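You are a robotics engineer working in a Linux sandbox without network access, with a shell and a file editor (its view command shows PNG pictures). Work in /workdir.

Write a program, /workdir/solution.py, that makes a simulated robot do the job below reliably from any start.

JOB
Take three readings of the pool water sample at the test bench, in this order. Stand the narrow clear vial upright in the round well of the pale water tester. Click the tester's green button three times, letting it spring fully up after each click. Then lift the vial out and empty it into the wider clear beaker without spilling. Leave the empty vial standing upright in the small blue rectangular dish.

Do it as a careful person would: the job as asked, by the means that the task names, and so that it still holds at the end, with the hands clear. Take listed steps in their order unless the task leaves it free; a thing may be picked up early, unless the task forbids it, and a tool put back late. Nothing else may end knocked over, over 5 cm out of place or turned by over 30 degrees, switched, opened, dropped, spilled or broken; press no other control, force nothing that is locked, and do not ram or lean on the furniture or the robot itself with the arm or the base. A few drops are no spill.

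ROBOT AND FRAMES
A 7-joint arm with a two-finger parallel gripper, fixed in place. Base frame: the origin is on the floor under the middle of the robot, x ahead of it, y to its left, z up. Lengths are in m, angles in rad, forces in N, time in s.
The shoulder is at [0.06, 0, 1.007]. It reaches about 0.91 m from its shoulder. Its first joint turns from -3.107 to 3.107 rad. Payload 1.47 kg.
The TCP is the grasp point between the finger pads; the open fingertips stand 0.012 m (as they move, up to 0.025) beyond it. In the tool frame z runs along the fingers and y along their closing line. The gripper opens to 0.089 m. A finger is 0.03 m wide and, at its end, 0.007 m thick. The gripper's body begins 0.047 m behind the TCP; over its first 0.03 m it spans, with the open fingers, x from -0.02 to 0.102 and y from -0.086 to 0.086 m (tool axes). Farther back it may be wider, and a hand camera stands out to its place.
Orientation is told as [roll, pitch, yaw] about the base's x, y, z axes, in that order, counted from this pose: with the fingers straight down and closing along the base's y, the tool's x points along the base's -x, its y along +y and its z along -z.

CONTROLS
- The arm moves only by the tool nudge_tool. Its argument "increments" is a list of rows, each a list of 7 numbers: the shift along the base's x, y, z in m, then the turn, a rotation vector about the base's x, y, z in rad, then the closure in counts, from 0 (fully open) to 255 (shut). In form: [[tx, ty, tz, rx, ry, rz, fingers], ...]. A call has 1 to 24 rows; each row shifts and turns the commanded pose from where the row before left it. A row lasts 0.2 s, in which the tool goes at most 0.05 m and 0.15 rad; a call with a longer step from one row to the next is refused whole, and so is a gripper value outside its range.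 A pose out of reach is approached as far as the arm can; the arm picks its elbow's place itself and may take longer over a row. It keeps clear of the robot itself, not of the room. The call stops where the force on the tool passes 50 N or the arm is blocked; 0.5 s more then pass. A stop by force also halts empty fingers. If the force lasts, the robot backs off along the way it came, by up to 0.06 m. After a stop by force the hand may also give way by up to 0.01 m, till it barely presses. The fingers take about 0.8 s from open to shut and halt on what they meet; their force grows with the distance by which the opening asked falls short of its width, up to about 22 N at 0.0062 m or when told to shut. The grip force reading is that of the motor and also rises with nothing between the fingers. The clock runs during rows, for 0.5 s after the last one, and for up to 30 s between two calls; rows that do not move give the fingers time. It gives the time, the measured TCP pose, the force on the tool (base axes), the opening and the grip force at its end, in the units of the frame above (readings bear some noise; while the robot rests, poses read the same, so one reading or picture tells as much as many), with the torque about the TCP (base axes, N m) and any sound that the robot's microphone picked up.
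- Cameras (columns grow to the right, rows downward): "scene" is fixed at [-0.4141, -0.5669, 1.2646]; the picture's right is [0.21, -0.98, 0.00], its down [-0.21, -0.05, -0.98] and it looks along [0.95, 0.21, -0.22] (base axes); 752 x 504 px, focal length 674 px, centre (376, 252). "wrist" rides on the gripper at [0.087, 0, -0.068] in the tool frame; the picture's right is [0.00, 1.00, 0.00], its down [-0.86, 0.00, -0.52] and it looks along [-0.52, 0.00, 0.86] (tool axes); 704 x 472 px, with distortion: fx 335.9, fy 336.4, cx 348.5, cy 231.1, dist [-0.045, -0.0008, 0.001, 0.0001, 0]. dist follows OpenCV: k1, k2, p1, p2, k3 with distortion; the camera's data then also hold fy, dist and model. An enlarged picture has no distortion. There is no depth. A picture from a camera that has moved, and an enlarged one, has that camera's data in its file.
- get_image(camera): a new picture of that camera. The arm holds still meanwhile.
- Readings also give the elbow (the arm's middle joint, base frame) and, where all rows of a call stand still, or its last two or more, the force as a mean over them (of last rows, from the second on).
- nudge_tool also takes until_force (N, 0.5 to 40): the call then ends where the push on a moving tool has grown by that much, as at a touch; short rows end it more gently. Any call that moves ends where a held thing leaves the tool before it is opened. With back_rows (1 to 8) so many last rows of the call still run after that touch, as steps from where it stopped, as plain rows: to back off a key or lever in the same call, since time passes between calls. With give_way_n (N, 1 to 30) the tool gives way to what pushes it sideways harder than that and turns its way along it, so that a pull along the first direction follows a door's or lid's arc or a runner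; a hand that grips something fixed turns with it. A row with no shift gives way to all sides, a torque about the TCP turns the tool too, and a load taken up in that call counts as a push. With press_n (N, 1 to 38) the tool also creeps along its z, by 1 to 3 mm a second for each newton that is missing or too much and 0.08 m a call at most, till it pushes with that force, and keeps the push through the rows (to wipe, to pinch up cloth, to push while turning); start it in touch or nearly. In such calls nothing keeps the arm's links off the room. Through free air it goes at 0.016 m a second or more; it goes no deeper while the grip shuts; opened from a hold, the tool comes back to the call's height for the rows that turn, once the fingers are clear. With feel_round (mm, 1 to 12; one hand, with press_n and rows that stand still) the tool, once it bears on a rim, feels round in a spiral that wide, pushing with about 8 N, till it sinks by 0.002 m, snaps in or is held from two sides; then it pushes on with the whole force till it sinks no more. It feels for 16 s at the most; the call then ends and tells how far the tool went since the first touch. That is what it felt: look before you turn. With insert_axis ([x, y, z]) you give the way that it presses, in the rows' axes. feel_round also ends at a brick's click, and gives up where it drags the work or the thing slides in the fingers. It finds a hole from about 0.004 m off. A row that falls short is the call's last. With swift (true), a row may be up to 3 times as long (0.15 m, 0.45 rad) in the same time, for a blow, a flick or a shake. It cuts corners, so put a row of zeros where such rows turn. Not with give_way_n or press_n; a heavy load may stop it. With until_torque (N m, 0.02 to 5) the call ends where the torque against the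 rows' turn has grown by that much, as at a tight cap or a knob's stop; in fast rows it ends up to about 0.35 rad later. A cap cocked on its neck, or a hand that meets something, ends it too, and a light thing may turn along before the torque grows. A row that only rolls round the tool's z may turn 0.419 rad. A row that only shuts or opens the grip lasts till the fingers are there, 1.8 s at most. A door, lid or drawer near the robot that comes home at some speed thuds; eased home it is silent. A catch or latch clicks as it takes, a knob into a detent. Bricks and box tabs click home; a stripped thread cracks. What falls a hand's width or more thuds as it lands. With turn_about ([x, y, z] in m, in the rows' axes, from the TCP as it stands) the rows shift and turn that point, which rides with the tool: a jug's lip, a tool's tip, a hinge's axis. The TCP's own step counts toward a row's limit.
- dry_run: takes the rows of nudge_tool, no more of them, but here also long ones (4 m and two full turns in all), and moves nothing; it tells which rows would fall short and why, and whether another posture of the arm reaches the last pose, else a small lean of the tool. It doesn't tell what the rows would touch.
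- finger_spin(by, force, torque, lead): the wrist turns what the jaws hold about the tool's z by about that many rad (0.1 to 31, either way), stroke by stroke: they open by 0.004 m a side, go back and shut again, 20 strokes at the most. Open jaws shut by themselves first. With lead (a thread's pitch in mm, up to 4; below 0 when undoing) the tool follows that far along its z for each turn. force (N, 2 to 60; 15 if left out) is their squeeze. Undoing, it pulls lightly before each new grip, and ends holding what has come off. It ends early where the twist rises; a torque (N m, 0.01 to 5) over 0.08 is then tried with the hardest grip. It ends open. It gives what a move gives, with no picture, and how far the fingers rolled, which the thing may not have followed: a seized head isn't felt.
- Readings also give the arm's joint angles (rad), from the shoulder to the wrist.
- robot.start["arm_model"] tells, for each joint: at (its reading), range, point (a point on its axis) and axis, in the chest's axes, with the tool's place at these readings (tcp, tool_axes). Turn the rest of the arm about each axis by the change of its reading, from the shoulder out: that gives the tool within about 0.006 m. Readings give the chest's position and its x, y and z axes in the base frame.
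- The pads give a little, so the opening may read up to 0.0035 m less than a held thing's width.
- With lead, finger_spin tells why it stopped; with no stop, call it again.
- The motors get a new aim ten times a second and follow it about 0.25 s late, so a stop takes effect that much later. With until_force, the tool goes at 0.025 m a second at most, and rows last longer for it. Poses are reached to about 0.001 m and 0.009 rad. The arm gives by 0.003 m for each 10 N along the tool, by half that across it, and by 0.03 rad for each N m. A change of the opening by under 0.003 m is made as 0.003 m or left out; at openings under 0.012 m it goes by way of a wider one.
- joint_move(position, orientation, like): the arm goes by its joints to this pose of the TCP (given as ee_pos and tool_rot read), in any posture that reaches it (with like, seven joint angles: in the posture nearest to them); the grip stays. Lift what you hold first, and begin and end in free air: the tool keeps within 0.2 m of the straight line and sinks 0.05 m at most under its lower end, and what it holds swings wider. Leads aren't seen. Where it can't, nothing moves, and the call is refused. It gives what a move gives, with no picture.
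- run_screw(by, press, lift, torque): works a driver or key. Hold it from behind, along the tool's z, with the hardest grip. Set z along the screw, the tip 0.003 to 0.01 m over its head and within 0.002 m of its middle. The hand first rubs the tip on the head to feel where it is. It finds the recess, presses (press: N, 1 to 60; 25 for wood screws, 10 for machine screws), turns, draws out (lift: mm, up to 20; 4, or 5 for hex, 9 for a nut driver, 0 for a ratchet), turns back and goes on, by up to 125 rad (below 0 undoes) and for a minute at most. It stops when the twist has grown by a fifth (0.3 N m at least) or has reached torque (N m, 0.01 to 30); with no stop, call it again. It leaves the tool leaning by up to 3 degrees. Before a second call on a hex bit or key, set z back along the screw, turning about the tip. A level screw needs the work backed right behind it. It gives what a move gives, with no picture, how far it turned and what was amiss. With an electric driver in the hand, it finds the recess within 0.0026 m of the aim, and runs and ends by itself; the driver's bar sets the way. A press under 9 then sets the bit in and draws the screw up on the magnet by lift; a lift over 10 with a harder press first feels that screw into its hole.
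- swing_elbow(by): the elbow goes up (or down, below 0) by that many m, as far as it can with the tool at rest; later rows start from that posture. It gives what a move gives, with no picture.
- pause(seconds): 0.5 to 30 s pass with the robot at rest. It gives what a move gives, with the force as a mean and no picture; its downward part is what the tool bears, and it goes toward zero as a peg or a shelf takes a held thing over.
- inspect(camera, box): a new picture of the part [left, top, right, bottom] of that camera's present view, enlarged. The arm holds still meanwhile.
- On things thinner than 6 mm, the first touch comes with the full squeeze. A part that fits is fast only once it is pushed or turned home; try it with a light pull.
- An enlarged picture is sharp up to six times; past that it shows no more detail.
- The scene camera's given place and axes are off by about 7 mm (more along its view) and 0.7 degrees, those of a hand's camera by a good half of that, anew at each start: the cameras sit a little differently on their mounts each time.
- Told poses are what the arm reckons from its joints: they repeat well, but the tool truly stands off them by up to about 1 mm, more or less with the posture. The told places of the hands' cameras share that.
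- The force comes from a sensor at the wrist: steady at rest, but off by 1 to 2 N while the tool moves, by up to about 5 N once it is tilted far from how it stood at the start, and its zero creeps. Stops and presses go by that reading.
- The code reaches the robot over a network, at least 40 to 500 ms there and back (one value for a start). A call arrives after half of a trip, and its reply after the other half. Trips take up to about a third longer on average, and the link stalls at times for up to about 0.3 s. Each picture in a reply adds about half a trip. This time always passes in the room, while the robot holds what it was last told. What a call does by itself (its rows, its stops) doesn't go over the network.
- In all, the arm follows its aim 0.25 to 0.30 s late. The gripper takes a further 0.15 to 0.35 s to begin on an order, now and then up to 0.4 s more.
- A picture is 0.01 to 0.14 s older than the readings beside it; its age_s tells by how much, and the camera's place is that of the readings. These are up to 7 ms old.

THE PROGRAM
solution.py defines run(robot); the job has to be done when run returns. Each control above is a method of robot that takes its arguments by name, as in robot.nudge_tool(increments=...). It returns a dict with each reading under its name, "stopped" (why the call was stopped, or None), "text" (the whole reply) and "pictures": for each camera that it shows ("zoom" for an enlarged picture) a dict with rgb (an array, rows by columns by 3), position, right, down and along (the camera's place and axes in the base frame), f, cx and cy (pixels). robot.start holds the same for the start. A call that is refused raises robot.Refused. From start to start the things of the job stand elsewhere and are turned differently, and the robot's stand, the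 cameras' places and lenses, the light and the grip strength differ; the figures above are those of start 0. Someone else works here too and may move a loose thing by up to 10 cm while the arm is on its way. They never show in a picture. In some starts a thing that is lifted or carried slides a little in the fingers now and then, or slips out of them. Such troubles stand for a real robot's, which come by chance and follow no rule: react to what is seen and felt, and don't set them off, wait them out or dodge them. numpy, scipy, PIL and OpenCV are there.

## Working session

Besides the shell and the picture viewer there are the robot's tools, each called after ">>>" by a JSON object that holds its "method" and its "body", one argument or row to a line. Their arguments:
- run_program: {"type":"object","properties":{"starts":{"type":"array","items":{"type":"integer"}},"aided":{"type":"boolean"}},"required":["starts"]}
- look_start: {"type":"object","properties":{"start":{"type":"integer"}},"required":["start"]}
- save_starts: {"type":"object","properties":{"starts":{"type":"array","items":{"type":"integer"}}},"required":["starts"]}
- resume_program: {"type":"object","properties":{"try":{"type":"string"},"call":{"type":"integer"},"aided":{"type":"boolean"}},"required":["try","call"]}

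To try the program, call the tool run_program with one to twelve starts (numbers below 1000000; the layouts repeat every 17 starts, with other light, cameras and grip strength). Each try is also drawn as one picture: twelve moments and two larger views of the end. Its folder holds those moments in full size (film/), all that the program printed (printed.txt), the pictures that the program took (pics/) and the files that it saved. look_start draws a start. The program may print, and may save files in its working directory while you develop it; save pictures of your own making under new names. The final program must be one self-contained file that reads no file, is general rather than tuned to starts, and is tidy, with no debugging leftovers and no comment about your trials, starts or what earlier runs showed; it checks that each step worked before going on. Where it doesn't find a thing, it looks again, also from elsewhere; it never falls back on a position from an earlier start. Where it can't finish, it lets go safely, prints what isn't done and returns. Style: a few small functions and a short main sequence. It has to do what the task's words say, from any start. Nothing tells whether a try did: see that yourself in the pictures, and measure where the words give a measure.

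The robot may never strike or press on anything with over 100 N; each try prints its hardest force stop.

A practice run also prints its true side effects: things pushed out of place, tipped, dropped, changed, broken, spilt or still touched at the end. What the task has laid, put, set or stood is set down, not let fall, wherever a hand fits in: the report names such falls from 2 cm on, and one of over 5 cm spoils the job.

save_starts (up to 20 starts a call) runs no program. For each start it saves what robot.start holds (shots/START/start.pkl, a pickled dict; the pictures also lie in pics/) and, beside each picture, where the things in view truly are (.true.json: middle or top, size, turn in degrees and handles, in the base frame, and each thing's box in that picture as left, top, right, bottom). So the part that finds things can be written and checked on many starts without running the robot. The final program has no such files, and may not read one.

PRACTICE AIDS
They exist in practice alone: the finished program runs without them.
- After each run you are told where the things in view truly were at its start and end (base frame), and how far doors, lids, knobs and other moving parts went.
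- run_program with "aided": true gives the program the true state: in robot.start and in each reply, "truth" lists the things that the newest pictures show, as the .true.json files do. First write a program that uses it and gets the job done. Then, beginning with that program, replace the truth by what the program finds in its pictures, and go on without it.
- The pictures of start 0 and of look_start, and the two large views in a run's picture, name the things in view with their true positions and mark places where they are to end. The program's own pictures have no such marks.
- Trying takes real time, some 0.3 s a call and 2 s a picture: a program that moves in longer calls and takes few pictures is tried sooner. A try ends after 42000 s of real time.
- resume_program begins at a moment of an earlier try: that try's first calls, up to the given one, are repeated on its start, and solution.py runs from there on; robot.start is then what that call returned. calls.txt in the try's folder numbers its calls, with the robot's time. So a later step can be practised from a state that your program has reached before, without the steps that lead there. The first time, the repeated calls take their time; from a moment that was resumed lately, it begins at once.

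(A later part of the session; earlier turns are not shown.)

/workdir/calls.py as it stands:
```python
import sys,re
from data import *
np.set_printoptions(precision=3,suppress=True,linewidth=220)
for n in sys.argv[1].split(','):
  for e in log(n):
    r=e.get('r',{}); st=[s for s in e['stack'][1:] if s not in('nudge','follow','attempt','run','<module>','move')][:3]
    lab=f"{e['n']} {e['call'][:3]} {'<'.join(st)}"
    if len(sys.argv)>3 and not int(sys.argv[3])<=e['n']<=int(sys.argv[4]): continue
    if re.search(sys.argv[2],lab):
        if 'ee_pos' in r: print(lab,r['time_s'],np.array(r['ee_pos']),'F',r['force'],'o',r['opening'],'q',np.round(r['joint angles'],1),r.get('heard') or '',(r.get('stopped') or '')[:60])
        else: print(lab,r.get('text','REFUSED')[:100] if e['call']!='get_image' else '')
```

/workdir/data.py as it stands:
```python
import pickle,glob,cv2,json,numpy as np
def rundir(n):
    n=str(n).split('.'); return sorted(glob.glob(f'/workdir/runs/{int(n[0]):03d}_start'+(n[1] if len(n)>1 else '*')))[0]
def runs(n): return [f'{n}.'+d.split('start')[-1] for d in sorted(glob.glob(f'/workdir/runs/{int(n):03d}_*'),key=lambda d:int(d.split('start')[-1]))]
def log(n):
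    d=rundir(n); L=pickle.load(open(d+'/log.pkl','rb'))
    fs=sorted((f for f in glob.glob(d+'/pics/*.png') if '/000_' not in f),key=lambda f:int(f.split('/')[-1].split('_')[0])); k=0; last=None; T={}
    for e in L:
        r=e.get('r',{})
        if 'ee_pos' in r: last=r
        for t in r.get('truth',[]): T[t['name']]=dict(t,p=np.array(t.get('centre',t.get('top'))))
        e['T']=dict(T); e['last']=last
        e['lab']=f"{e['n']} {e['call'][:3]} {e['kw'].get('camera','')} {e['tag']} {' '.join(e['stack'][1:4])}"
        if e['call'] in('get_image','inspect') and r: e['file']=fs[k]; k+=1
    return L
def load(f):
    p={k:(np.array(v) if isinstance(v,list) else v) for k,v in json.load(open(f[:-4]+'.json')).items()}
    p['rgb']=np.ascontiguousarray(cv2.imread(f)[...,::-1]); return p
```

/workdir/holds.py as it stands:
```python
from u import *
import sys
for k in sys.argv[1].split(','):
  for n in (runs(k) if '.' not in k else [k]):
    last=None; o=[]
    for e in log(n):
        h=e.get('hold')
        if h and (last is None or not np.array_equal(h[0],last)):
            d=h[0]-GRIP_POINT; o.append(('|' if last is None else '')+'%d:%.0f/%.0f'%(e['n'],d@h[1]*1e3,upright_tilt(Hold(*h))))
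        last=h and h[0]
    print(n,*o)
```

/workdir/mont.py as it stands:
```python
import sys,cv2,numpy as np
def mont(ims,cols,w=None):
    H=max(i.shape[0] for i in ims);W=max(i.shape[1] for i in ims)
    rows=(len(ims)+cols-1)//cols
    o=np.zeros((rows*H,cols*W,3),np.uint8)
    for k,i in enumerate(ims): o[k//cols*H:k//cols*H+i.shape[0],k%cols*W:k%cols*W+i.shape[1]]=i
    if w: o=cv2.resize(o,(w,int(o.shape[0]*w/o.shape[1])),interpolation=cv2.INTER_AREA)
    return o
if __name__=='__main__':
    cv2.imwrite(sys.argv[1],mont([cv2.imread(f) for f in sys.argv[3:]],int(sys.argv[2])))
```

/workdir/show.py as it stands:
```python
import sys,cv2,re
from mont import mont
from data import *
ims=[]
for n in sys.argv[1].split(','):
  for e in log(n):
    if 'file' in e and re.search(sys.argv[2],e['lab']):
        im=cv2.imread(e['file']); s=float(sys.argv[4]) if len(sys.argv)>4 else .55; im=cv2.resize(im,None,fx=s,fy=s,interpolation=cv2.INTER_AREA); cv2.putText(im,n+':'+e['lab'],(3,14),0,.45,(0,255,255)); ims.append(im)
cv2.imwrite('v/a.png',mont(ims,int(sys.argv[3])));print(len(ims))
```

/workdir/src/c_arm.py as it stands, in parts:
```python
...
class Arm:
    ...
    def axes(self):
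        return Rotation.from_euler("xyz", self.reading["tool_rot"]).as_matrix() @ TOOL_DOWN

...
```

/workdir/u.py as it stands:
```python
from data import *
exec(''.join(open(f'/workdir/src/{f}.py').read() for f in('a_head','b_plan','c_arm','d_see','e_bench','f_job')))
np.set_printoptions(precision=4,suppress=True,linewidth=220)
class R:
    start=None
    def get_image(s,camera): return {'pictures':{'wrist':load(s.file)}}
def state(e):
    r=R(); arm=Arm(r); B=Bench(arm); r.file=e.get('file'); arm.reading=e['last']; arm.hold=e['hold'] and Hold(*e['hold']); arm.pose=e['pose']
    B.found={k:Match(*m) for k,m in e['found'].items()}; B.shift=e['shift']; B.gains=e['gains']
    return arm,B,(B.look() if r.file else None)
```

>>> {"method": "run_program", "body": {
  "starts": [136,138,140,142,148,149],
  "aided": true
}}

```text
start 136: the program ran to its end; ended at 316 s after 163 calls; force stops 0; side effects: none; picture: runs/012_start136/film.png
truly, at the start (base frame, m): sample vial middle [0.451, -0.745, 0.923], turned 180.0 degrees; water tester's well top [0.42, -0.595, 0.895], turned 180.0 degrees; test button middle [0.42, -0.485, 0.925], slid to -0.0 (shut 0.0, open 0.004); pool sample beaker middle [0.564, -0.693, 0.925], turned 118.0 degrees; reagent dish middle [0.322, -0.331, 0.885], turned -69.0 degrees
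truly, at the end (base frame, m): sample vial middle [0.323, -0.331, 0.927], turned -134.0 degrees; water tester's well top [0.42, -0.595, 0.895], turned 180.0 degrees; test button middle [0.42, -0.485, 0.925], slid to -0.0 (shut 0.0, open 0.004); pool sample beaker middle [0.564, -0.693, 0.925], turned 118.0 degrees; reagent dish middle [0.322, -0.331, 0.885], turned -69.0 degrees
truly, parts that move: test button slides from 0 (shut) to 4 (open) mm: -0 at the start, -0 to 4 on the way, -0 at the end; unions drawer slides from 0 (shut) to 121 (open) mm: 0 at the start, 0 to 0 on the way, 0 at the end; caps drawer slides from 0 (shut) to 121 (open) mm: 0 at the start, 0 to 0 on the way, 0 at the end; corks drawer slides from 0 (shut) to 121 (open) mm: 0 at the start, 0 to 0 on the way, 0 at the end; keys drawer slides from 0 (shut) to 121 (open) mm: 0 at the start, 0 to 0 on the way, 0 at the end; nuts drawer slides from 0 (shut) to 121 (open) mm: 0 at the start, 0 to 0 on the way, 0 at the end; can press lever turns from 0 (shut) to 80 (open) degrees: -0 at the start, -0 to -0 on the way, -0 at the end; pins drawer slides from 0 (shut) to 121 (open) mm: 0 at the start, 0 to 0 on the way, 0 at the end
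25 displace vial [-60.  46.   0.]
30 load_tester: the vial has been moved
86 displace beaker [-13.  58.   0.]
92 empty_vial: the beaker has been moved
99 empty_vial: forced slid 4
138 displace dish [26. -2.  0.]
142 park_vial: the dish has been moved
163 Done.

start 138: the program ran to its end; ended at 195 s after 155 calls; force stops 0; side effects: spilled 20 ml or g; vial is still touched; something was spilt; picture: runs/012_start138/film.png
truly, at the start (base frame, m): sample vial middle [0.238, 0.278, 0.923], turned 152.0 degrees; water tester's well top [0.477, 0.435, 0.895], turned -45.0 degrees; test button middle [0.4, 0.357, 0.925], slid to -0.0 (shut 0.0, open 0.004); pool sample beaker middle [0.393, 0.561, 0.925], turned 151.0 degrees; reagent dish middle [0.407, 0.165, 0.885], turned 19.0 degrees
truly, at the end (base frame, m): sample vial middle [0.587, 0.264, 0.989], turned 102.0 degrees; water tester's well top [0.477, 0.435, 0.895], turned -45.0 degrees; test button middle [0.4, 0.357, 0.925], slid to -0.0 (shut 0.0, open 0.004); pool sample beaker middle [0.393, 0.561, 0.925], turned 151.0 degrees; reagent dish middle [0.407, 0.165, 0.885], turned 19.0 degrees; golf trolley battery middle [0.708, 0.156, 0.945], turned -45.0 degrees
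truly, parts that move: test button slides from 0 (shut) to 4 (open) mm: -0 at the start, -0 to 4 on the way, -0 at the end; unions drawer slides from 0 (shut) to 121 (open) mm: 0 at the start, 0 to 0 on the way, 0 at the end; can press lever turns from 0 (shut) to 80 (open) degrees: -0 at the start, -0 to -0 on the way, -0 at the end
25 displace vial [-21.  52.   0.]
30 load_tester: the vial has been moved
44 load_tester: forced slid 1
107 empty_vial: the arm stopped: stopped in row 8: the held thing left the tool; the commanded
135 displace beaker [-57.  48.   0.]
137 empty_vial: row 1 steps farther than a row can; nothing moved
138 empty_vial: row 1 steps farther than a row can; nothing moved
139 empty_vial: row 1 steps farther than a row can; nothing moved
140 empty_vial: row 1 steps farther than a row can; nothing moved
141 empty_vial: row 1 steps farther than a row can; nothing moved
143 let_go: row 1 steps farther than a row can; nothing moved
144 let_go: row 1 steps farther than a row can; nothing moved
145 let_go: row 1 steps farther than a row can; nothing moved
146 let_go: row 1 steps farther than a row can; nothing moved
147 let_go: row 1 steps farther than a row can; nothing moved
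148 let_go: row 1 steps farther than a row can; nothing moved
150 withdraw: row 1 steps farther than a row can; nothing moved
151 withdraw: row 1 steps farther than a row can; nothing moved
152 withdraw: row 1 steps farther than a row can; nothing moved
153 withdraw: row 1 steps farther than a row can; nothing moved
154 withdraw: row 1 steps farther than a row can; nothing moved
155 withdraw: row 1 steps farther than a row can; nothing moved
155 Not done: empty_vial, park_vial

start 140: the program ran to its end; ended at 439 s after 314 calls; force stops 0; side effects: none; picture: runs/012_start140/film.png
truly, at the start (base frame, m): sample vial middle [0.215, 0.344, 0.923], turned -14.0 degrees; water tester's well top [0.619, 0.293, 0.895], turned -45.0 degrees; test button middle [0.541, 0.216, 0.925], slid to -0.0 (shut 0.0, open 0.004); pool sample beaker middle [0.654, 0.494, 0.925], turned -75.0 degrees; reagent dish middle [0.386, 0.116, 0.885], turned 178.0 degrees
truly, at the end (base frame, m): sample vial middle [0.387, 0.117, 0.927], turned 80.0 degrees; water tester's well top [0.619, 0.293, 0.895], turned -45.0 degrees; test button middle [0.541, 0.216, 0.925], slid to -0.0 (shut 0.0, open 0.004); pool sample beaker middle [0.654, 0.494, 0.925], turned -75.0 degrees; reagent dish middle [0.386, 0.116, 0.885], turned 178.0 degrees; unions drawer middle [0.648, 0.549, 1.264], slid to 0.0 (shut 0.0, open 0.121)
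truly, parts that move: test button slides from 0 (shut) to 4 (open) mm: -0 at the start, -0 to 4 on the way, -0 at the end; unions drawer slides from 0 (shut) to 121 (open) mm: 0 at the start, 0 to 0 on the way, 0 at the end; reagent drawer slides from 0 (shut) to 361 (open) mm: 0 at the start, 0 to 0 on the way, 0 at the end; caps drawer slides from 0 (shut) to 121 (open) mm: 0 at the start, 0 to 0 on the way, 0 at the end; corks drawer slides from 0 (shut) to 121 (open) mm: 0 at the start, 0 to 0 on the way, 0 at the end; keys drawer slides from 0 (shut) to 121 (open) mm: 0 at the start, 0 to 0 on the way, 0 at the end; can press lever turns from 0 (shut) to 80 (open) degrees: -0 at the start, -0 to -0 on the way, -0 at the end
25 displace vial [61. 78.  0.]
30 load_tester: the vial is not where it should be
92 displace beaker [-73. -64.   0.]
98 empty_vial: forced slid 3
139 empty_vial: the arm stopped: the pose was not reached
156 empty_vial: the beaker has been moved
197 empty_vial: there is no clear way for the arm
205 empty_vial: the arm stopped: the pose was not reached
236 park_vial: forced no way
252 displace dish [ 28. -36.   0.]
265 park_vial: the vial has slid down in the fingers
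292 park_vial: the dish has been moved
314 Done.

start 142: the program ran to its end; ended at 280 s after 155 calls; force stops 0; side effects: none; picture: runs/012_start142/film.png
truly, at the start (base frame, m): sample vial middle [0.563, -0.592, 0.923], turned 177.0 degrees; water tester's well top [0.32, -0.795, 0.895], turned 180.0 degrees; test button middle [0.32, -0.685, 0.925], slid to -0.0 (shut 0.0, open 0.004); pool sample beaker middle [0.656, -0.58, 0.925], turned -147.0 degrees; reagent dish middle [0.323, -0.514, 0.885], turned 134.0 degrees
truly, at the end (base frame, m): sample vial middle [0.323, -0.516, 0.927], turned 142.0 degrees; water tester's well top [0.32, -0.795, 0.895], turned 180.0 degrees; test button middle [0.32, -0.685, 0.925], slid to -0.0 (shut 0.0, open 0.004); pool sample beaker middle [0.656, -0.58, 0.925], turned -147.0 degrees; reagent dish middle [0.323, -0.514, 0.885], turned 134.0 degrees
truly, parts that move: test button slides from 0 (shut) to 4 (open) mm: -0 at the start, -0 to 4 on the way, -0 at the end; reagent drawer slides from 0 (shut) to 361 (open) mm: 0 at the start, 0 to 0 on the way, 0 at the end; unions drawer slides from 0 (shut) to 121 (open) mm: 0 at the start, 0 to 0 on the way, 0 at the end; caps drawer slides from 0 (shut) to 121 (open) mm: 0 at the start, 0 to 0 on the way, 0 at the end; corks drawer slides from 0 (shut) to 121 (open) mm: 0 at the start, 0 to 0 on the way, 0 at the end; keys drawer slides from 0 (shut) to 121 (open) mm: 0 at the start, 0 to 0 on the way, 0 at the end; can press lever turns from 0 (shut) to 80 (open) degrees: -0 at the start, -0 to -0 on the way, -0 at the end
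25 displace vial [-49.  61.   0.]
30 load_tester: the vial has been moved
87 empty_vial: forced slid 2
109 displace beaker [-25.  29.   0.]
115 empty_vial: the beaker has been moved
129 displace dish [-82.  36.   0.]
134 park_vial: the dish has been moved
155 Done.

start 148: the program ran to its end; ended at 281 s after 170 calls; force stops 0; side effects: none; picture: runs/012_start148/film.png
truly, at the start (base frame, m): sample vial middle [0.164, 0.747, 0.923], turned 8.0 degrees; water tester's well top [0.336, 0.647, 0.895], turned -45.0 degrees; test button middle [0.258, 0.569, 0.925], slid to -0.0 (shut 0.0, open 0.004); pool sample beaker middle [0.192, 0.865, 0.925], turned 8.0 degrees; reagent dish middle [0.404, 0.697, 0.885], turned 173.0 degrees
truly, at the end (base frame, m): sample vial middle [0.404, 0.694, 0.927], turned -10.0 degrees; water tester's well top [0.336, 0.647, 0.895], turned -45.0 degrees; test button middle [0.258, 0.569, 0.925], slid to -0.0 (shut 0.0, open 0.004); pool sample beaker middle [0.192, 0.865, 0.925], turned 8.0 degrees; reagent dish middle [0.404, 0.697, 0.885], turned 173.0 degrees
truly, parts that move: test button slides from 0 (shut) to 4 (open) mm: -0 at the start, -0 to 4 on the way, -0 at the end; unions drawer slides from 0 (shut) to 121 (open) mm: 0 at the start, 0 to 0 on the way, 0 at the end; caps drawer slides from 0 (shut) to 121 (open) mm: 0 at the start, 0 to 0 on the way, 0 at the end; corks drawer slides from 0 (shut) to 121 (open) mm: 0 at the start, 0 to 0 on the way, 0 at the end; keys drawer slides from 0 (shut) to 121 (open) mm: 0 at the start, 0 to 0 on the way, 0 at the end; can press lever turns from 0 (shut) to 80 (open) degrees: -0 at the start, -0 to -0 on the way, -0 at the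 end; pins drawer slides from 0 (shut) to 121 (open) mm: 0 at the start, 0 to 0 on the way, 0 at the end; bulbs drawer slides from 0 (shut) to 121 (open) mm: 0 at the start, 0 to 0 on the way, 0 at the end
25 displace vial [-44.  38.   0.]
30 load_tester: the vial is not where it should be
92 displace beaker [-36. -35.   0.]
98 empty_vial: the beaker has been moved
105 empty_vial: forced slid 4
144 displace dish [-24.  74.   0.]
148 park_vial: the dish has been moved
170 Done.

start 149: the program ran to its end; ended at 352 s after 191 calls; force stops 0; side effects: none; picture: runs/012_start149/film.png
truly, at the start (base frame, m): sample vial middle [0.667, -0.354, 0.923], turned -135.0 degrees; water tester's well top [0.364, -0.548, 0.895], turned -135.0 degrees; test button middle [0.287, -0.47, 0.925], slid to -0.0 (shut 0.0, open 0.004); pool sample beaker middle [0.579, -0.629, 0.925], turned 98.0 degrees; reagent dish middle [0.085, -0.816, 0.885], turned -124.0 degrees
truly, at the end (base frame, m): sample vial middle [0.086, -0.818, 0.927], turned 131.0 degrees; water tester's well top [0.364, -0.548, 0.895], turned -135.0 degrees; test button middle [0.287, -0.47, 0.925], slid to -0.0 (shut 0.0, open 0.004); pool sample beaker middle [0.579, -0.629, 0.925], turned 98.0 degrees; reagent dish middle [0.085, -0.816, 0.885], turned -124.0 degrees
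truly, parts that move: test button slides from 0 (shut) to 4 (open) mm: -0 at the start, -0 to 4 on the way, -0 at the end; unions drawer slides from 0 (shut) to 121 (open) mm: 0 at the start, 0 to 0 on the way, 0 at the end; caps drawer slides from 0 (shut) to 121 (open) mm: 0 at the start, 0 to 0 on the way, 0 at the end; corks drawer slides from 0 (shut) to 121 (open) mm: 0 at the start, 0 to 0 on the way, 0 at the end; keys drawer slides from 0 (shut) to 121 (open) mm: 0 at the start, 0 to 0 on the way, 0 at the end; can press lever turns from 0 (shut) to 80 (open) degrees: -0 at the start, -0 to -0 on the way, -0 at the end; pins drawer slides from 0 (shut) to 121 (open) mm: 0 at the start, 0 to 0 on the way, 0 at the end; bulbs drawer slides from 0 (shut) to 121 (open) mm: 0 at the start, 0 to 0 on the way, 0 at the end
25 displace vial [ -7. -68.   0.]
30 load_tester: the vial is not where it should be
92 displace beaker [-53.  44.   0.]
98 empty_vial: forced slid 3
110 empty_vial: the beaker has been moved
137 park_vial: forced no way
153 displace dish [-18.  87.   0.]
170 park_vial: the dish has been moved
191 Done.
```

```bash
cd /workdir && python calls.py 12.138 'nud|dry start_plan<empty' 105 111;  python calls.py 12.138 'nud|dry start_plan<empty' 120 138; python calls.py 12.140 'nud|joi' 130 146; python calls.py 12.140 'nud|joi' 150 208;  python holds.py 12.138,12.140; python - <<'E'
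from u import *
L=log('12.138'); print(np.array(L[136]['kw']['increments'])[:3], L[135]['r']['text'], L[136]['pose'],L[136]['stack'])
L=log('12.140')
for i in(138,204): print(L[i]['r']['text'][-330:],len(L[i]['kw']['increments']))
E
python show.py 12.138 '^(10[0-9]|1[123][0-9]) get' 4 .45
```

```text
105 nud grip<pick_up<empty_vial 154.0 [0.473 0.429 0.961] F [-0.6, 0.0, 0.3] o 0.0485 q [ 0.7  0.1  0.1  2.4  0.1 -0.2 -0.1]  
106 nud grip<pick_up<empty_vial 155.8 [0.473 0.429 0.961] F [-0.7, -0.2, 0.4] o 0.0396 q [ 0.7  0.1  0.1  2.4  0.1 -0.2 -0.1]  
107 nud pick_up<empty_vial 158.1 [0.471 0.43  1.02 ] F [-1.1, 0.3, 0.2] o 0.0288 q [ 0.9  0.  -0.1  2.3  0.  -0.1 -0. ]  stopped in row 8: the held thing left the tool; the commande
108 nud grip<recover<_run_code 160.5 [0.471 0.429 1.02 ] F [-0.7, -0.2, 0.1] o 0.0677 q [ 0.9  0.  -0.1  2.3  0.  -0.1 -0. ]  
109 nud recover<_run_code<_run_module_as_main 161.8 [0.471 0.43  1.03 ] F [-0.7, -0.1, 0.1] o 0.0677 q [ 0.9 -0.  -0.1  2.3  0.  -0.   0. ]  
120 nud grip<pick_up<empty_vial 174.3 [0.472 0.426 0.961] F [-0.9, -0.3, 0.2] o 0.0475 q [ 0.8  0.1  0.   2.4  0.  -0.2 -0. ]  
121 nud grip<pick_up<empty_vial 176.4 [0.472 0.426 0.961] F [-0.7, -0.2, 0.4] o 0.0403 q [ 0.8  0.1  0.   2.4  0.  -0.2 -0. ]  
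122 nud pick_up<empty_vial 178.7 [0.47  0.429 1.02 ] F [-2.9, 2.2, -0.5] o 0.0403 q [ 0.8  0.   0.   2.3  0.1 -0.1 -0.1]  
136 dry start_plan<empty_vial<empty_vial every row is in reach
137 nud start_plan<empty_vial<empty_vial REFUSED
138 nud recover<_run_code<_run_module_as_main REFUSED
134 nud start_plan<empty_vial<empty_vial 201.3 [0.518 0.445 1.04 ] F [0.0, -0.3, -0.9] o 0.0384 q [ 0.   1.5  2.2  1.4  1.5 -1.3 -3.1]  
137 nud empty_vial<empty_vial 204.6 [0.518 0.445 1.04 ] F [0.0, 0.1, -0.9] o 0.0384 q [ 0.   1.5  2.2  1.4  1.5 -1.3 -3.1]  
138 nud empty_vial<empty_vial 205.9 [0.519 0.446 1.04 ] F [0.0, -0.1, -0.6] o 0.0384 q [-0.   1.4  2.1  1.4  1.5 -1.3 -3.1]  
140 nud recover<_run_code<_run_module_as_main 208.3 [0.518 0.446 1.04 ] F [-0.1, 0.0, -0.9] o 0.0384 q [-0.   1.4  2.1  1.4  1.6 -1.2 -3.1]  
150 nud start_plan<empty_vial<empty_vial 211.4 [0.518 0.446 1.04 ] F [-0.2, 0.0, -1.1] o 0.0384 q [-0.   1.4  2.1  1.4  1.6 -1.2 -3.1]  
152 nud empty_vial<empty_vial 217.5 [0.528 0.452 1.042] F [-0.2, -0.2, -0.8] o 0.0384 q [-0.   1.3  2.   1.2  1.7 -1.2 -2.4]  
156 nud empty_vial<empty_vial 225.3 [0.517 0.448 1.042] F [-0.4, -0.1, -0.8] o 0.0384 q [-0.   1.4  2.1  1.3  1.6 -1.2 -3.1]  
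157 nud recover<_run_code<_run_module_as_main 226.6 [0.518 0.448 1.042] F [-0.3, -0.1, -0.9] o 0.0384 q [-0.   1.4  2.1  1.3  1.6 -1.2 -3.1]  
198 nud recover<_run_code<_run_module_as_main 235.4 [0.517 0.448 1.042] F [0.0, -0.3, -1.0] o 0.0384 q [-0.   1.4  2.1  1.3  1.6 -1.2 -3.1]  
199 nud set_down<let_go<recover 237.5 [0.506 0.456 0.993] F [0.0, -0.1, -0.9] o 0.0384 q [-0.   1.5  2.   1.4  1.6 -1.2 -3. ]  
201 nud set_down<let_go<recover 242.0 [0.507 0.457 0.95 ] F [0.3, -0.1, 0.2] o 0.0384 q [-0.1  1.5  1.9  1.5  1.5 -1.1 -3. ]  stopped in row 13: the force on the tool changed by as much 
204 nud grip<set_down<let_go 246.8 [0.507 0.457 0.95 ] F [0.1, -0.2, -0.2] o 0.068 q [-0.1  1.5  1.9  1.5  1.5 -1.1 -3. ]  
205 nud set_down<let_go<recover 248.5 [0.508 0.456 0.99 ] F [0.0, -0.1, -0.3] o 0.068 q [-0.   1.4  2.   1.4  1.6 -1.2 -3.1]  
206 nud recover<_run_code<_run_module_as_main 249.7 [0.508 0.455 0.993] F [0.1, 0.0, -0.1] o 0.068 q [-0.   1.4  2.   1.4  1.6 -1.2 -3.1]  
208 nud start_plan<pick_up<empty_vial 253.0 [0.502 0.457 1.002] F [0.0, -0.2, 0.0] o 0.068 q [-0.1  1.4  1.8  1.9  0.9 -1.2 -2. ]  
12.138 |42:27/40 45:28/40 50:28/40 |65:27/40 68:27/40 72:27/40 76:27/40 |107:27/50 |122:27/50
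12.140 |48:27/40 51:28/40 55:28/40 59:28/41 |90:27/55 93:27/54 98:26/52 103:24/51 107:25/51 |122:27/50 125:28/50 156:26/47 204:23/45 |217:27/60 220:27/59 229:27/59 237:27/59 242:27/60 246:28/59 |263:27/50 266:7/50 270:7/50 |285:27/50 288:26/50 293:27/48 298:27/48 303:27/48 307:27/48
[[ -0.0786   0.084   -0.0347  -0.0321   0.0376   0.1415 255.    ]
 [  0.       0.       0.0104   0.       0.       0.     255.    ]
 [  0.       0.       0.0164   0.       0.       0.     255.    ]] every row is in reach [ 0.4725  0.4261  1.0204  0.     50.      0.    ] ['nudge', 'follow', 'move', 'start_plan', 'empty_vial', 'empty_vial', 'attempt', 'run', 'run']
6Traceback (most recent call last):
  File "<stdin>", line 4, in <module>
KeyError: 'increments'
```

View /workdir/v/a.png

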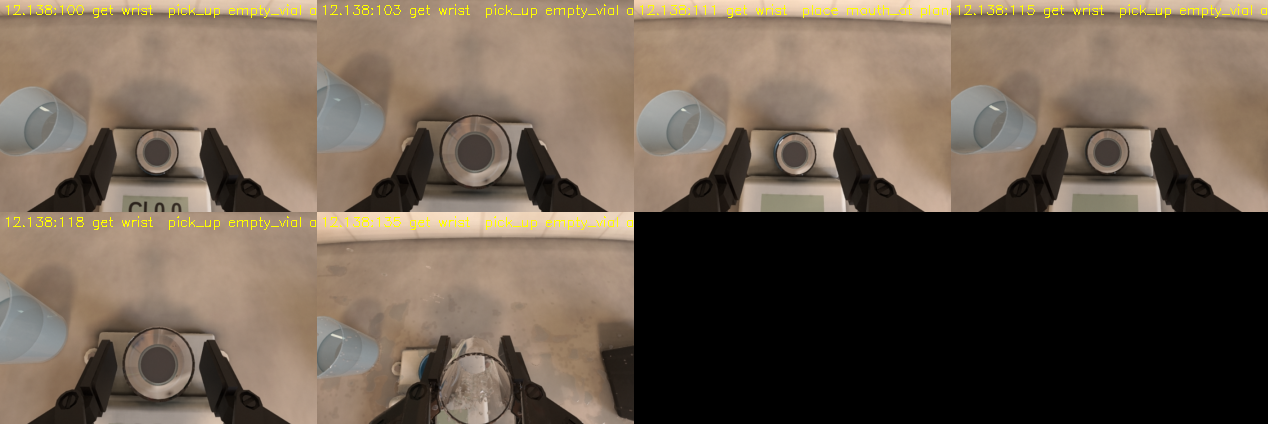

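```bash
cd /workdir && python - <<'E'
from u import *
L=log('12.138')
for e in L[120:135]:
    r=e['r']
    if 'ee_pos' in r: print(e['n'],e['call'],r['time_s'],r['ee_pos'],r['tool_rot'],r['force'],r['joint angles'],r['elbow'],r['stopped'])
print(np.array(L[121]['kw']['increments']))
print(L[121]['r']['text'][-300:])
print()
for k in (10,12):
  for n in runs(k):
    L=log(n)
    for a,b in zip(L,L[1:]):
        if b['call']=='pause' and 'ee_pos' in a.get('r',{}) and n!='12.138':
            d=np.linalg.norm(np.subtract(a['r']['ee_pos'],b['r']['ee_pos'])); dq=np.subtract(b['r']['joint angles'],a['r']['joint angles'])
            if d>.0012 or abs(dq).max()>.02: print(n,b['n'],'%.4f'%d,np.round(a['r']['joint angles'],2),dq.round(2))
E
```

```text
121 nudge_tool 176.4 [0.4719, 0.4259, 0.9606] [-0.003, 0.873, -2.344] [-0.7, -0.2, 0.4] [0.77, 0.127, 0.04, 2.381, 0.037, -0.239, -0.031] [0.1231, 0.064, 1.2909] None
122 nudge_tool 178.7 [0.4703, 0.4287, 1.0204] [0.0, 0.873, -2.332] [-2.9, 2.2, -0.5] [0.768, 0.003, 0.047, 2.325, 0.056, -0.061, -0.052] [0.097, 0.0389, 1.3001] None
123 pause 179.8 [0.4669, 0.4323, 1.0201] [-0.009, 0.873, -2.33] [-5.5, 4.8, -0.5] [0.773, 0.003, 0.059, 2.323, 0.115, -0.059, -0.101] [0.096, 0.0399, 1.2998] None
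124 pause 180.9 [0.5126, 0.3846, 1.0204] [0.001, 0.873, -2.417] [18.8, -17.9, -2.7] [0.766, 0.005, -0.031, 2.32, 0.18, -0.056, -0.175] [0.1001, 0.036, 1.3] None
125 pause 181.8 [0.467, 0.438, 1.0281] [0.021, 0.88, -2.274] [-18.9, 26.6, 3.1] [0.754, 0.002, 0.098, 2.302, 0.222, -0.044, -0.23] [0.095, 0.0398, 1.2999] the arm was blocked; the commanded pose is now the measured one
126 pause 182.6 [0.5508, 0.3409, 1.0506] [-0.005, 0.899, -2.483] [1.2, 2.4, 2.9] [0.702, -0.03, -0.04, 2.271, 0.401, 0.002, -0.403] [0.0949, 0.027, 1.3008] the arm was blocked; the commanded pose is now the measured one
127 pause 183.7 [0.5565, 0.3341, 1.0575] [0.002, 0.918, -2.496] [3.4, -4.5, 8.5] [0.696, -0.031, -0.049, 2.267, 0.417, -0.012, -0.417] [0.0951, 0.026, 1.3021] None
128 pause 184.8 [0.5219, 0.3836, 1.0552] [0.014, 0.907, -2.393] [-12.3, 29.8, 13.4] [0.71, -0.028, 0.023, 2.264, 0.353, -0.003, -0.36] [0.0928, 0.0299, 1.3013] None
129 pause 185.9 [0.5088, 0.3943, 1.0317] [0.026, 0.88, -2.382] [-18.3, 22.4, 4.2] [0.661, -0.005, 0.073, 2.3, 0.148, -0.033, -0.161] [0.098, 0.0339, 1.2999] None
130 pause 187.0 [0.5286, 0.361, 1.0095] [0.019, 0.858, -2.456] [-15.2, 21.8, -9.9] [0.644, 0.014, 0.028, 2.335, 0.122, -0.068, -0.131] [0.1042, 0.0349, 1.2989] None
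131 pause 188.1 [0.5694, 0.3015, 1.0055] [0.015, 0.866, -2.583] [13.7, -25.8, -11.5] [0.621, 0.021, -0.068, 2.344, 0.122, -0.091, -0.124] [0.1099, 0.0311, 1.2991] None
132 pause 189.2 [0.592, 0.2665, 1.0188] [0.006, 0.878, -2.639] [14.4, -27.5, -8.7] [0.649, 0.009, -0.127, 2.32, 0.318, -0.068, -0.309] [0.107, 0.0271, 1.2999] None
133 pause 190.4 [0.5847, 0.2855, 1.046] [0.005, 0.913, -2.592] [10.6, -26.4, 0.9] [0.686, -0.019, -0.126, 2.285, 0.415, -0.038, -0.414] [0.0999, 0.0239, 1.3011] None
134 pause 191.5 [0.5511, 0.3421, 1.0588] [0.002, 0.922, -2.48] [4.2, -0.6, 10.4] [0.702, -0.033, -0.037, 2.265, 0.421, -0.01, -0.421] [0.094, 0.0258, 1.302] None
[[  0.0006   0.0002   0.0024  -0.0016  -0.0011   0.0017 255.    ]
 [  0.       0.       0.0068   0.       0.       0.     255.    ]
 [  0.       0.       0.0096   0.       0.       0.     255.    ]
 [  0.       0.       0.011    0.       0.       0.     255.    ]
 [  0.       0.       0.011    0.       0.       0.     255.    ]
 [  0.       0.       0.0096   0.       0.       0.     255.    ]
 [  0.       0.       0.0068   0.       0.       0.     255.    ]
 [  0.       0.       0.0026   0.       0.       0.     255.    ]]
: 0.0403
grip_force: 27.8
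joint angles: [0.768, 0.003, 0.047, 2.325, 0.056, -0.061, -0.052]
elbow: [0.097, 0.0389, 1.3001]
joints allow a turn about the tool's z of: [3.142, -2.967]
chest position: [-0.0001, 0.0003, 1.007]
chest axes: [[1.0, 0.0, 0.0002], [0.0, 1.0, -0.0002], [-0.0002, 0.0002, 1.0]]

10.124 80 0.0024 [ 1.08  0.12  0.03  2.18 -0.11 -0.04  0.1 ] [-0.    0.    0.01  0.    0.    0.   -0.01]
10.129 46 0.0012 [-0.16  0.26  0.42  2.06  0.35  0.15 -0.57] [ 0.  0.  0.  0. -0. -0.  0.]
12.140 109 0.0004 [ 0.29  0.07  0.54  1.97  2.7  -0.24 -2.68] [ 0.02  0.   -0.02  0.   -0.02  0.    0.02]
12.140 300 0.0014 [-0.52 -0.57  0.28  2.59  1.    1.39 -2.03] [-0.  0. -0. -0. -0.  0.  0.]
12.148 160 0.0016 [ 1.13  0.64 -0.02  1.63  0.09  0.   -0.07] [-0.   -0.01  0.    0.01  0.   -0.   -0.  ]
```

```bash
cd /workdir && python - <<'E'
import pickle,numpy as np
m=pickle.load(open('shots/6/start.pkl','rb'))['arm_model']; print(m)
from u import *
o=[]
for k in (5,6,7,8,10,12):
  for n in runs(k):
    for e in log(n):
        r=e.get('r',{})
        if 'ee_pos' in r and e['call']=='nudge_tool':
            q=r['joint angles']
            if np.hypot(q[1],q[5])<.135: o.append((round(np.hypot(q[1],q[5]),3).item(),n,e['n'],q[1],q[5],round(np.hypot(*r['force'][:2]),1).item()))
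for x in sorted(o)[:24]: print(x)
E
```

```text
{'at': [-1.09607, -0.26005, -0.01902, 1.56713, -0.00524, 1.83486, 2.0258], 'range': [[-3.05433, 3.05433], [-2.02458, 2.05949], [-3.05433, 3.05433], [-0.05236, 3.15905], [-3.05433, 3.05433], [-1.65806, 3.10669], [-3.05433, 3.05433]], 'point': [[0.06, 0.0, 0.0], [0.06, 0.0, 0.0], [0.0256, 0.067, 0.2832], [0.0479, 0.0214, 0.2966], [0.184, -0.2577, 0.4607], [0.184, -0.2577, 0.4607], [0.2173, -0.3259, 0.3637]], 'axis': [[0.0, 0.0, 1.0], [0.8894, 0.4571, 0.0], [-0.1175, 0.2286, 0.9664], [0.8977, 0.4407, 0.0049], [0.4243, -0.8672, 0.2605], [0.8983, 0.4394, -0.0002], [-0.0003, 0.0003, -1.0]], 'slides': [False, False, False, False, False, False, False], 'tcp': [0.2173, -0.3258, 0.2139], 'tool_axes': [[-1.0, 0.0001, 0.0003], [0.0001, 1.0, 0.0003], [-0.0003, 0.0003, -1.0]]}
(0.005, '10.135', 31, -0.005, -0.002, 1.2)
(0.015, '10.135', 34, -0.005, -0.014, 1.4)
(0.015, '10.135', 35, -0.005, -0.014, 1.4)
(0.015, '10.135', 36, -0.005, -0.014, 1.4)
(0.021, '8.127', 24, -0.019, -0.009, 0.2)
(0.021, '8.127', 26, -0.019, 0.01, 0.1)
(0.023, '8.127', 27, -0.021, 0.01, 0.3)
(0.023, '8.127', 28, -0.021, 0.01, 0.5)
(0.025, '10.131', 96, 0.021, 0.014, 0.5)
(0.027, '10.133', 35, 0.026, 0.007, 0.3)
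(0.027, '10.133', 36, 0.026, 0.007, 0.6)
(0.028, '10.133', 34, 0.028, -0.005, 0.5)
(0.029, '10.133', 31, 0.028, -0.007, 0.7)
(0.032, '12.138', 109, -0.01, -0.03, 0.7)
(0.033, '12.148', 151, 0.023, 0.023, 0.6)
(0.043, '8.121', 66, 0.007, -0.042, 1.7)
(0.045, '8.121', 59, 0.005, -0.045, 1.5)
(0.051, '6.2', 58, -0.002, -0.051, 2.1)
(0.052, '6.2', 53, 0.003, -0.052, 0.7)
(0.052, '6.2', 54, 0.003, -0.052, 0.8)
(0.053, '12.138', 98, 0.009, -0.052, 0.6)
(0.056, '6.2', 51, 0.002, -0.056, 0.6)
(0.057, '10.130', 48, -0.056, 0.012, 3.3)
(0.058, '10.130', 45, -0.056, 0.014, 3.5)
```

```bash
cd /workdir && cat > solution.py <<'E'
import numpy as np,pickle
from scipy.spatial.transform import Rotation as Ro
def fk(m,q):
    p=np.array(m['tcp']);R=np.array(m['tool_axes']).T
    for i in range(6,-1,-1):
        r=Ro.from_rotvec(np.array(m['axis'][i])*(q[i]-m['at'][i])).as_matrix(); c=np.array(m['point'][i]); p=c+r@(p-c); R=r@R
    return p+[0,0,1.007],R
def run(robot):
    m=robot.start['arm_model']; out=[]
    def go(q):
        p,R=fk(m,q); return robot.joint_move(position=p.tolist(),orientation=Ro.from_matrix(R@np.diag([-1,1,-1])).as_euler('xyz').tolist(),like=q)
    home=[.6,-.4,0,2.1,0,.9,0]
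    go([-.3,-.26,0,1.6,0,1.8,1.]); go([.6,-.4,0,1.9,0,1.3,0])
    for q5 in(0,1.5):
      for q2 in((0,.06,.12,.2,-.1,.6) if q5==0 else (0,.2,.6)):
        line=[]
        for q6 in(0,-.06,-.15,-.3,.1,.2):
            try:
                go(home); r=go([.6,q2,0,2.3-q2*1.5,q5,q6,-q5]); q0=r['joint angles']; p=np.array(r['ee_pos']); d=np.array([-np.sin(.6),np.cos(.6),0])*.004; dev=[]
                r=robot.nudge_tool(increments=[[*d,0,0,0,0]]); p=p+d
                for i in range(5):
                    r=robot.pause(seconds=.8); dev.append(np.linalg.norm(r['ee_pos']-p)*1e3)
                    if dev[-1]>15: break
                out.append((q0,r['joint angles'],dev)); line.append('(%.2f %.2f %.1f) %4.1f'%(q0[1],q0[5],q0[4],max(dev)))
            except robot.Refused as e: line.append(str(e)[:12])
        print(*line,sep=' | ')
    pickle.dump(out,open('o.pkl','wb'))
E
```

```text
(no output)
```

>>> {"method": "run_program", "body": {
  "starts": [6],
  "aided": true
}}

```text
start 6: the program ran to its end; ended at 730 s after 434 calls; force stops 0; side effects: none; picture: runs/013_start6/film.png
truly, at the start (base frame, m): sample vial middle [0.563, -0.592, 0.923], turned 177.0 degrees; water tester's well top [0.32, -0.795, 0.895], turned 180.0 degrees; test button middle [0.32, -0.685, 0.925], slid to -0.0 (shut 0.0, open 0.004); pool sample beaker middle [0.656, -0.58, 0.925], turned -147.0 degrees; reagent dish middle [0.323, -0.514, 0.885], turned 134.0 degrees
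truly, at the end (base frame, m): sample vial middle [0.563, -0.592, 0.923], turned 177.0 degrees; water tester's well top [0.32, -0.795, 0.895], turned 180.0 degrees; test button middle [0.32, -0.685, 0.925], slid to -0.0 (shut 0.0, open 0.004); pool sample beaker middle [0.656, -0.58, 0.925], turned -147.0 degrees; reagent dish middle [0.323, -0.514, 0.885], turned 134.0 degrees
truly, parts that move: test button slides from 0 (shut) to 4 (open) mm: -0 at the start, -0 to -0 on the way, -0 at the end
(0.00 0.00 0.0)  0.5 | (0.00 -0.06 -0.0)  0.4 | (-0.00 -0.14 0.0)  0.8 | (0.00 -0.30 0.0)  0.5 | (0.00 0.10 0.0)  0.6 | (0.00 0.20 0.0)  0.5
(0.06 0.00 0.0)  0.6 | (0.06 -0.06 0.0)  1.2 | (0.06 -0.15 0.0)  0.3 | (0.06 -0.30 0.0)  0.6 | (0.06 0.09 -0.0)  0.9 | (0.06 0.20 -0.0)  0.6
(0.12 0.00 -0.0)  1.0 | (0.12 -0.05 -0.1)  0.6 | (0.12 -0.15 0.0)  0.7 | (0.12 -0.30 -0.0)  0.9 | (0.12 0.09 -0.0)  0.7 | (0.12 0.20 -0.0)  0.5
(0.20 0.00 -0.0)  0.7 | (0.20 -0.05 0.0)  1.3 | (0.20 -0.14 -0.0)  0.8 | (0.20 -0.29 -0.0)  0.3 | (0.20 0.10 0.0)  0.8 | (0.20 0.21 -0.0)  0.7
(-0.10 -0.01 0.0)  0.6 | (-0.10 -0.06 0.1)  0.6 | (-0.10 -0.15 0.0)  0.9 | (-0.10 -0.31 0.0)  0.8 | (-0.10 0.10 0.0)  0.7 | (-0.10 0.20 0.0)  0.6
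(0.60 0.00 -0.1)  0.6 | (0.60 -0.05 -0.0)  1.0 | (0.60 -0.15 -0.0)  0.7 | (0.65 -0.32 0.7)  1.1 | (0.60 0.10 -0.0)  0.8 | (0.60 0.21 -0.0)  0.6
(0.00 0.00 1.5)  0.3 | (-0.00 -0.05 1.5)  0.2 | (-0.00 -0.14 1.5)  0.4 | (-0.00 -0.30 1.5)  1.2 | (0.00 0.10 1.5)  0.5 | (0.00 0.21 1.5)  0.6
(0.20 -0.01 1.5)  1.1 | (0.20 -0.07 1.5)  0.7 | (0.20 -0.15 1.5)  1.0 | (0.20 -0.29 1.5)  0.4 | (0.20 0.10 1.5)  0.5 | (0.20 0.20 1.5)  1.0
(0.60 -0.01 1.5)  1.3 | (0.60 -0.08 1.5)  0.8 | (0.60 -0.17 1.4)  0.9 | (0.60 -0.29 1.5)  0.3 | (0.60 0.09 1.5)  1.2 | (0.60 0.20 1.5)  0.6
```

```bash
cd /workdir && cat > solution.py <<'E'
import numpy as np
def run(robot):
    prof=np.diff([s*s*(3-2*s) for s in np.linspace(0,1,9)])
    def dz(h,c): return robot.nudge_tool(increments=[[0,0,h*k,0,0,0,c] for k in prof])
    def watch(tag,r,c,how,n=4):
        p=np.array([.472,.426]); o=['%.1f/%.0f'%(np.linalg.norm(r['ee_pos'][:2]-p)*1e3,np.hypot(*r['force'][:2]))]; q=r['joint angles']
        for i in range(n):
            r=robot.pause(seconds=.5) if how=='p' else robot.nudge_tool(increments=[[0,0,0,0,0,0,c]])
            o.append('%.1f/%.0f'%(np.linalg.norm(r['ee_pos'][:2]-p)*1e3,np.hypot(*r['force'][:2])))
            if np.hypot(*r['force'][:2])>4: break
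        print(tag,how,np.round(q,2),*o,np.round(r['joint angles'],2)[[2,4]])
    robot.nudge_tool(increments=[[0,0,0,0,0,0,60]]*4)
    watch('empty .06',dz(.06,60),60,'p')
    for h in(.07,.08,.09,.1): watch('empty %.2f'%h,dz(.01,60),60,'p')
    dz(-.1,60); robot.nudge_tool(increments=[[0,0,0,0,0,0,255]]*4)
    watch('held .12',dz(.12,255),255,'p')
    for h in(.1,.08,.06): watch('held %.2f'%h,dz(-.02,255),255,'n')
    watch('held .06',robot.pause(seconds=.5),255,'p')
    watch('held .14',dz(.08,255),255,'p')
E
```

```text
(no output)
```

>>> {"method": "resume_program", "body": {
  "try": "012_start138",
  "call": 121,
  "aided": true
}}

```text
start 138: the program ran to its end; ended at 252 s after 58 calls; force stops 0; side effects: vial is still touched; picture: runs/014_start138/film.png
truly, at the start (base frame, m): sample vial middle [0.238, 0.278, 0.923], turned 152.0 degrees; water tester's well top [0.477, 0.435, 0.895], turned -45.0 degrees; test button middle [0.4, 0.357, 0.925], slid to -0.0 (shut 0.0, open 0.004); pool sample beaker middle [0.393, 0.561, 0.925], turned 151.0 degrees; reagent dish middle [0.407, 0.165, 0.885], turned 19.0 degrees
truly, at the end (base frame, m): sample vial middle [0.478, 0.433, 1.077], turned 101.0 degrees; water tester's well top [0.477, 0.435, 0.895], turned -45.0 degrees; test button middle [0.4, 0.357, 0.925], slid to -0.0 (shut 0.0, open 0.004); pool sample beaker middle [0.393, 0.561, 0.925], turned 151.0 degrees; reagent dish middle [0.407, 0.165, 0.885], turned 19.0 degrees; unions drawer middle [0.507, 0.691, 1.264], slid to 0.0 (shut 0.0, open 0.121); golf trolley battery middle [0.708, 0.156, 0.945], turned -45.0 degrees; pH reducer bottle middle [0.706, 0.484, 1.47], turned -45.0 degrees
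truly, parts that move: test button slides from 0 (shut) to 4 (open) mm: -0 at the start, -0 to 4 on the way, -0 at the end; unions drawer slides from 0 (shut) to 121 (open) mm: 0 at the start, 0 to 0 on the way, 0 at the end; reagent drawer slides from 0 (shut) to 361 (open) mm: 0 at the start, 0 to 0 on the way, 0 at the end
empty .06 p [ 0.78  0.    0.02  2.33  0.02 -0.06 -0.02] 0.7/1 0.6/1 0.6/1 0.6/1 0.6/1 [0.02 0.02]
empty 0.07 p [ 0.78 -0.02  0.02  2.32  0.02 -0.03 -0.01] 0.5/1 0.5/1 0.5/1 0.5/1 0.5/1 [0.02 0.02]
empty 0.08 p [ 0.78 -0.03  0.02  2.3   0.02 -0.   -0.01] 0.6/0 0.5/1 0.6/1 0.5/1 0.6/0 [0.02 0.01]
empty 0.09 p [ 0.78 -0.05  0.02  2.29  0.01  0.03 -0.01] 0.3/1 0.3/1 0.3/1 0.3/1 0.3/1 [0.02 0.01]
empty 0.10 p [ 0.78 -0.06  0.02  2.28  0.01  0.05 -0.01] 0.4/1 0.4/1 0.4/1 0.4/1 0.4/1 [0.02 0.01]
held .12 p [ 0.76 -0.09  0.04  2.24  0.02  0.12 -0.01] 0.6/1 0.4/1 0.4/1 0.4/1 0.4/1 [0.04 0.02]
held 0.10 n [ 0.76 -0.06  0.04  2.27  0.02  0.06 -0.02] 1.2/1 1.2/1 1.3/1 1.3/1 1.3/1 [0.04 0.02]
held 0.08 n [ 0.76 -0.03  0.04  2.3   0.02 -0.   -0.02] 0.8/1 0.8/1 0.8/1 0.8/1 0.8/1 [0.05 0.02]
held 0.06 n [ 0.76  0.    0.05  2.33  0.02 -0.06 -0.01] 0.9/1 0.8/1 0.8/1 0.8/1 0.8/1 [0.05 0.02]
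held .06 p [ 0.76  0.    0.05  2.33  0.02 -0.06 -0.01] 0.8/1 0.8/1 0.8/1 0.8/1 0.8/1 [0.05 0.02]
held .14 p [ 0.75 -0.11  0.05  2.21  0.02  0.17 -0.02] 0.9/1 0.5/1 0.6/1 0.6/1 0.6/1 [0.05 0.02]
```

```bash
cd /workdir && python - <<'E'
from data import *
L=log('12.138'); rows=L[121]['kw']['increments']
open('solution.py','w').write('''
import numpy as np
ROWS=%r
def run(robot):
    prof=np.diff([s*s*(3-2*s) for s in np.linspace(0,1,9)])
    def dz(h,c): return robot.nudge_tool(increments=[[0,0,h*k,0,0,0,c] for k in prof])
    def watch(tag,r,c,how,n=4):
        p=np.array([.472,.426]); o=['%%.1f/%%.0f'%%(np.linalg.norm(r['ee_pos'][:2]-p)*1e3,np.hypot(*r['force'][:2]))]; q=r['joint angles']
        for i in range(n):
            if np.hypot(*r['force'][:2])>4: break
            r=robot.pause(seconds=.5) if how=='p' else robot.nudge_tool(increments=[[0,0,0,0,0,0,c]])
            o.append('%%.1f/%%.0f'%%(np.linalg.norm(r['ee_pos'][:2]-p)*1e3,np.hypot(*r['force'][:2])))
        print(tag,how,np.round(q,2),*o,np.round(r['joint angles'],2)[[2,4]])
    watch('exact',robot.nudge_tool(increments=ROWS),255,'p')
    watch('up .12',dz(.06,255),255,'p')
    watch('down .06',dz(-.06,255),255,'n')
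    watch('down 0',dz(-.058,255),255,'n',1)
    watch('up .06',dz(.058,255),255,'n')
    watch('down 0',dz(-.058,255),255,'n',1)
    robot.nudge_tool(increments=[[0,0,0,0,0,0,60]]*4)
    for yaw in(0,.01,.01,.02,-.05,-.01,-.02):
        robot.nudge_tool(increments=[[0,0,0,0,0,yaw,60]])
        watch('yaw %%.2f'%%yaw,dz(.058,60),60,'p'); dz(.05,60); dz(-.108,60)
'''%rows)
E
```

```text
(no output)
```

>>> {"method": "resume_program", "body": {
  "try": "012_start138",
  "call": 121,
  "aided": true
}}

```text
start 138: the program ran to its end; ended at 290 s after 78 calls; force stops 0; side effects: spilled 9 ml or g; something was spilt; picture: runs/015_start138/film.png
truly, at the start (base frame, m): sample vial middle [0.238, 0.278, 0.923], turned 152.0 degrees; water tester's well top [0.477, 0.435, 0.895], turned -45.0 degrees; test button middle [0.4, 0.357, 0.925], slid to -0.0 (shut 0.0, open 0.004); pool sample beaker middle [0.393, 0.561, 0.925], turned 151.0 degrees; reagent dish middle [0.407, 0.165, 0.885], turned 19.0 degrees
truly, at the end (base frame, m): sample vial middle [0.478, 0.433, 0.939], turned 109.0 degrees; water tester's well top [0.477, 0.435, 0.895], turned -45.0 degrees; test button middle [0.4, 0.357, 0.925], slid to -0.0 (shut 0.0, open 0.004); pool sample beaker middle [0.393, 0.561, 0.925], turned 152.0 degrees; reagent dish middle [0.407, 0.165, 0.885], turned 19.0 degrees; golf trolley battery middle [0.708, 0.156, 0.945], turned -45.0 degrees; unions drawer middle [0.507, 0.691, 1.264], slid to 0.0 (shut 0.0, open 0.121)
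truly, parts that move: test button slides from 0 (shut) to 4 (open) mm: -0 at the start, -0 to -0 on the way, -0 at the end; unions drawer slides from 0 (shut) to 121 (open) mm: 0 at the start, 0 to 0 on the way, 0 at the end
exact p [ 0.77  0.    0.05  2.33  0.06 -0.06 -0.05] 3.0/4 7.9/7 [0.06 0.12]
up .12 p [ 0.76 -0.09  0.04  2.24  0.04  0.12 -0.04] 6.9/3 1.1/1 1.1/1 1.1/1 1.1/1 [0.05 0.03]
down .06 n [ 0.75  0.    0.05  2.33  0.03 -0.06 -0.04] 1.2/1 1.2/0 1.2/1 1.2/1 1.2/0 [0.05 0.03]
down 0 n [ 0.75  0.13  0.05  2.38  0.03 -0.23 -0.04] 1.3/0 1.5/0 [0.06 0.03]
up .06 n [ 0.74  0.    0.06  2.33  0.03 -0.06 -0.03] 1.0/1 1.1/1 1.1/1 1.1/1 1.1/1 [0.06 0.04]
down 0 n [ 0.75  0.13  0.06  2.38  0.04 -0.23 -0.04] 1.1/1 1.3/1 [0.06 0.04]
yaw 0.00 p [ 0.75  0.    0.05  2.33  0.04 -0.06 -0.04] 0.9/1 0.9/1 0.9/1 0.9/1 0.9/1 [0.05 0.04]
yaw 0.01 p [ 0.53  0.    0.29  2.32  0.13 -0.06 -0.13] 1.1/1 1.2/1 1.2/1 1.2/1 1.2/1 [0.29 0.13]
yaw 0.01 p [ 0.39  0.    0.45  2.32  0.23 -0.05 -0.22] 1.6/1 1.4/1 1.5/1 1.5/1 1.5/1 [0.45 0.23]
yaw 0.02 p [-0.26  0.01  1.11  2.31  0.35 -0.05 -0.35] 1.1/1 1.0/1 1.0/1 1.0/1 1.0/1 [1.11 0.35]
yaw -0.05 p [ 1.24  0.   -0.45  2.32 -0.06 -0.06  0.06] 1.8/0 1.5/1 1.5/1 1.5/1 1.5/1 [-0.45 -0.06]
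yaw -0.01 p [ 1.16  0.   -0.38  2.32 -0.19 -0.05  0.18] 1.5/1 1.4/1 1.5/1 1.4/1 1.5/1 [-0.38 -0.19]
yaw -0.02 p [ 1.85  0.01 -1.11  2.31 -0.38 -0.05  0.37] 1.0/1 1.2/1 1.2/0 1.2/1 1.2/1 [-1.1  -0.37]
```

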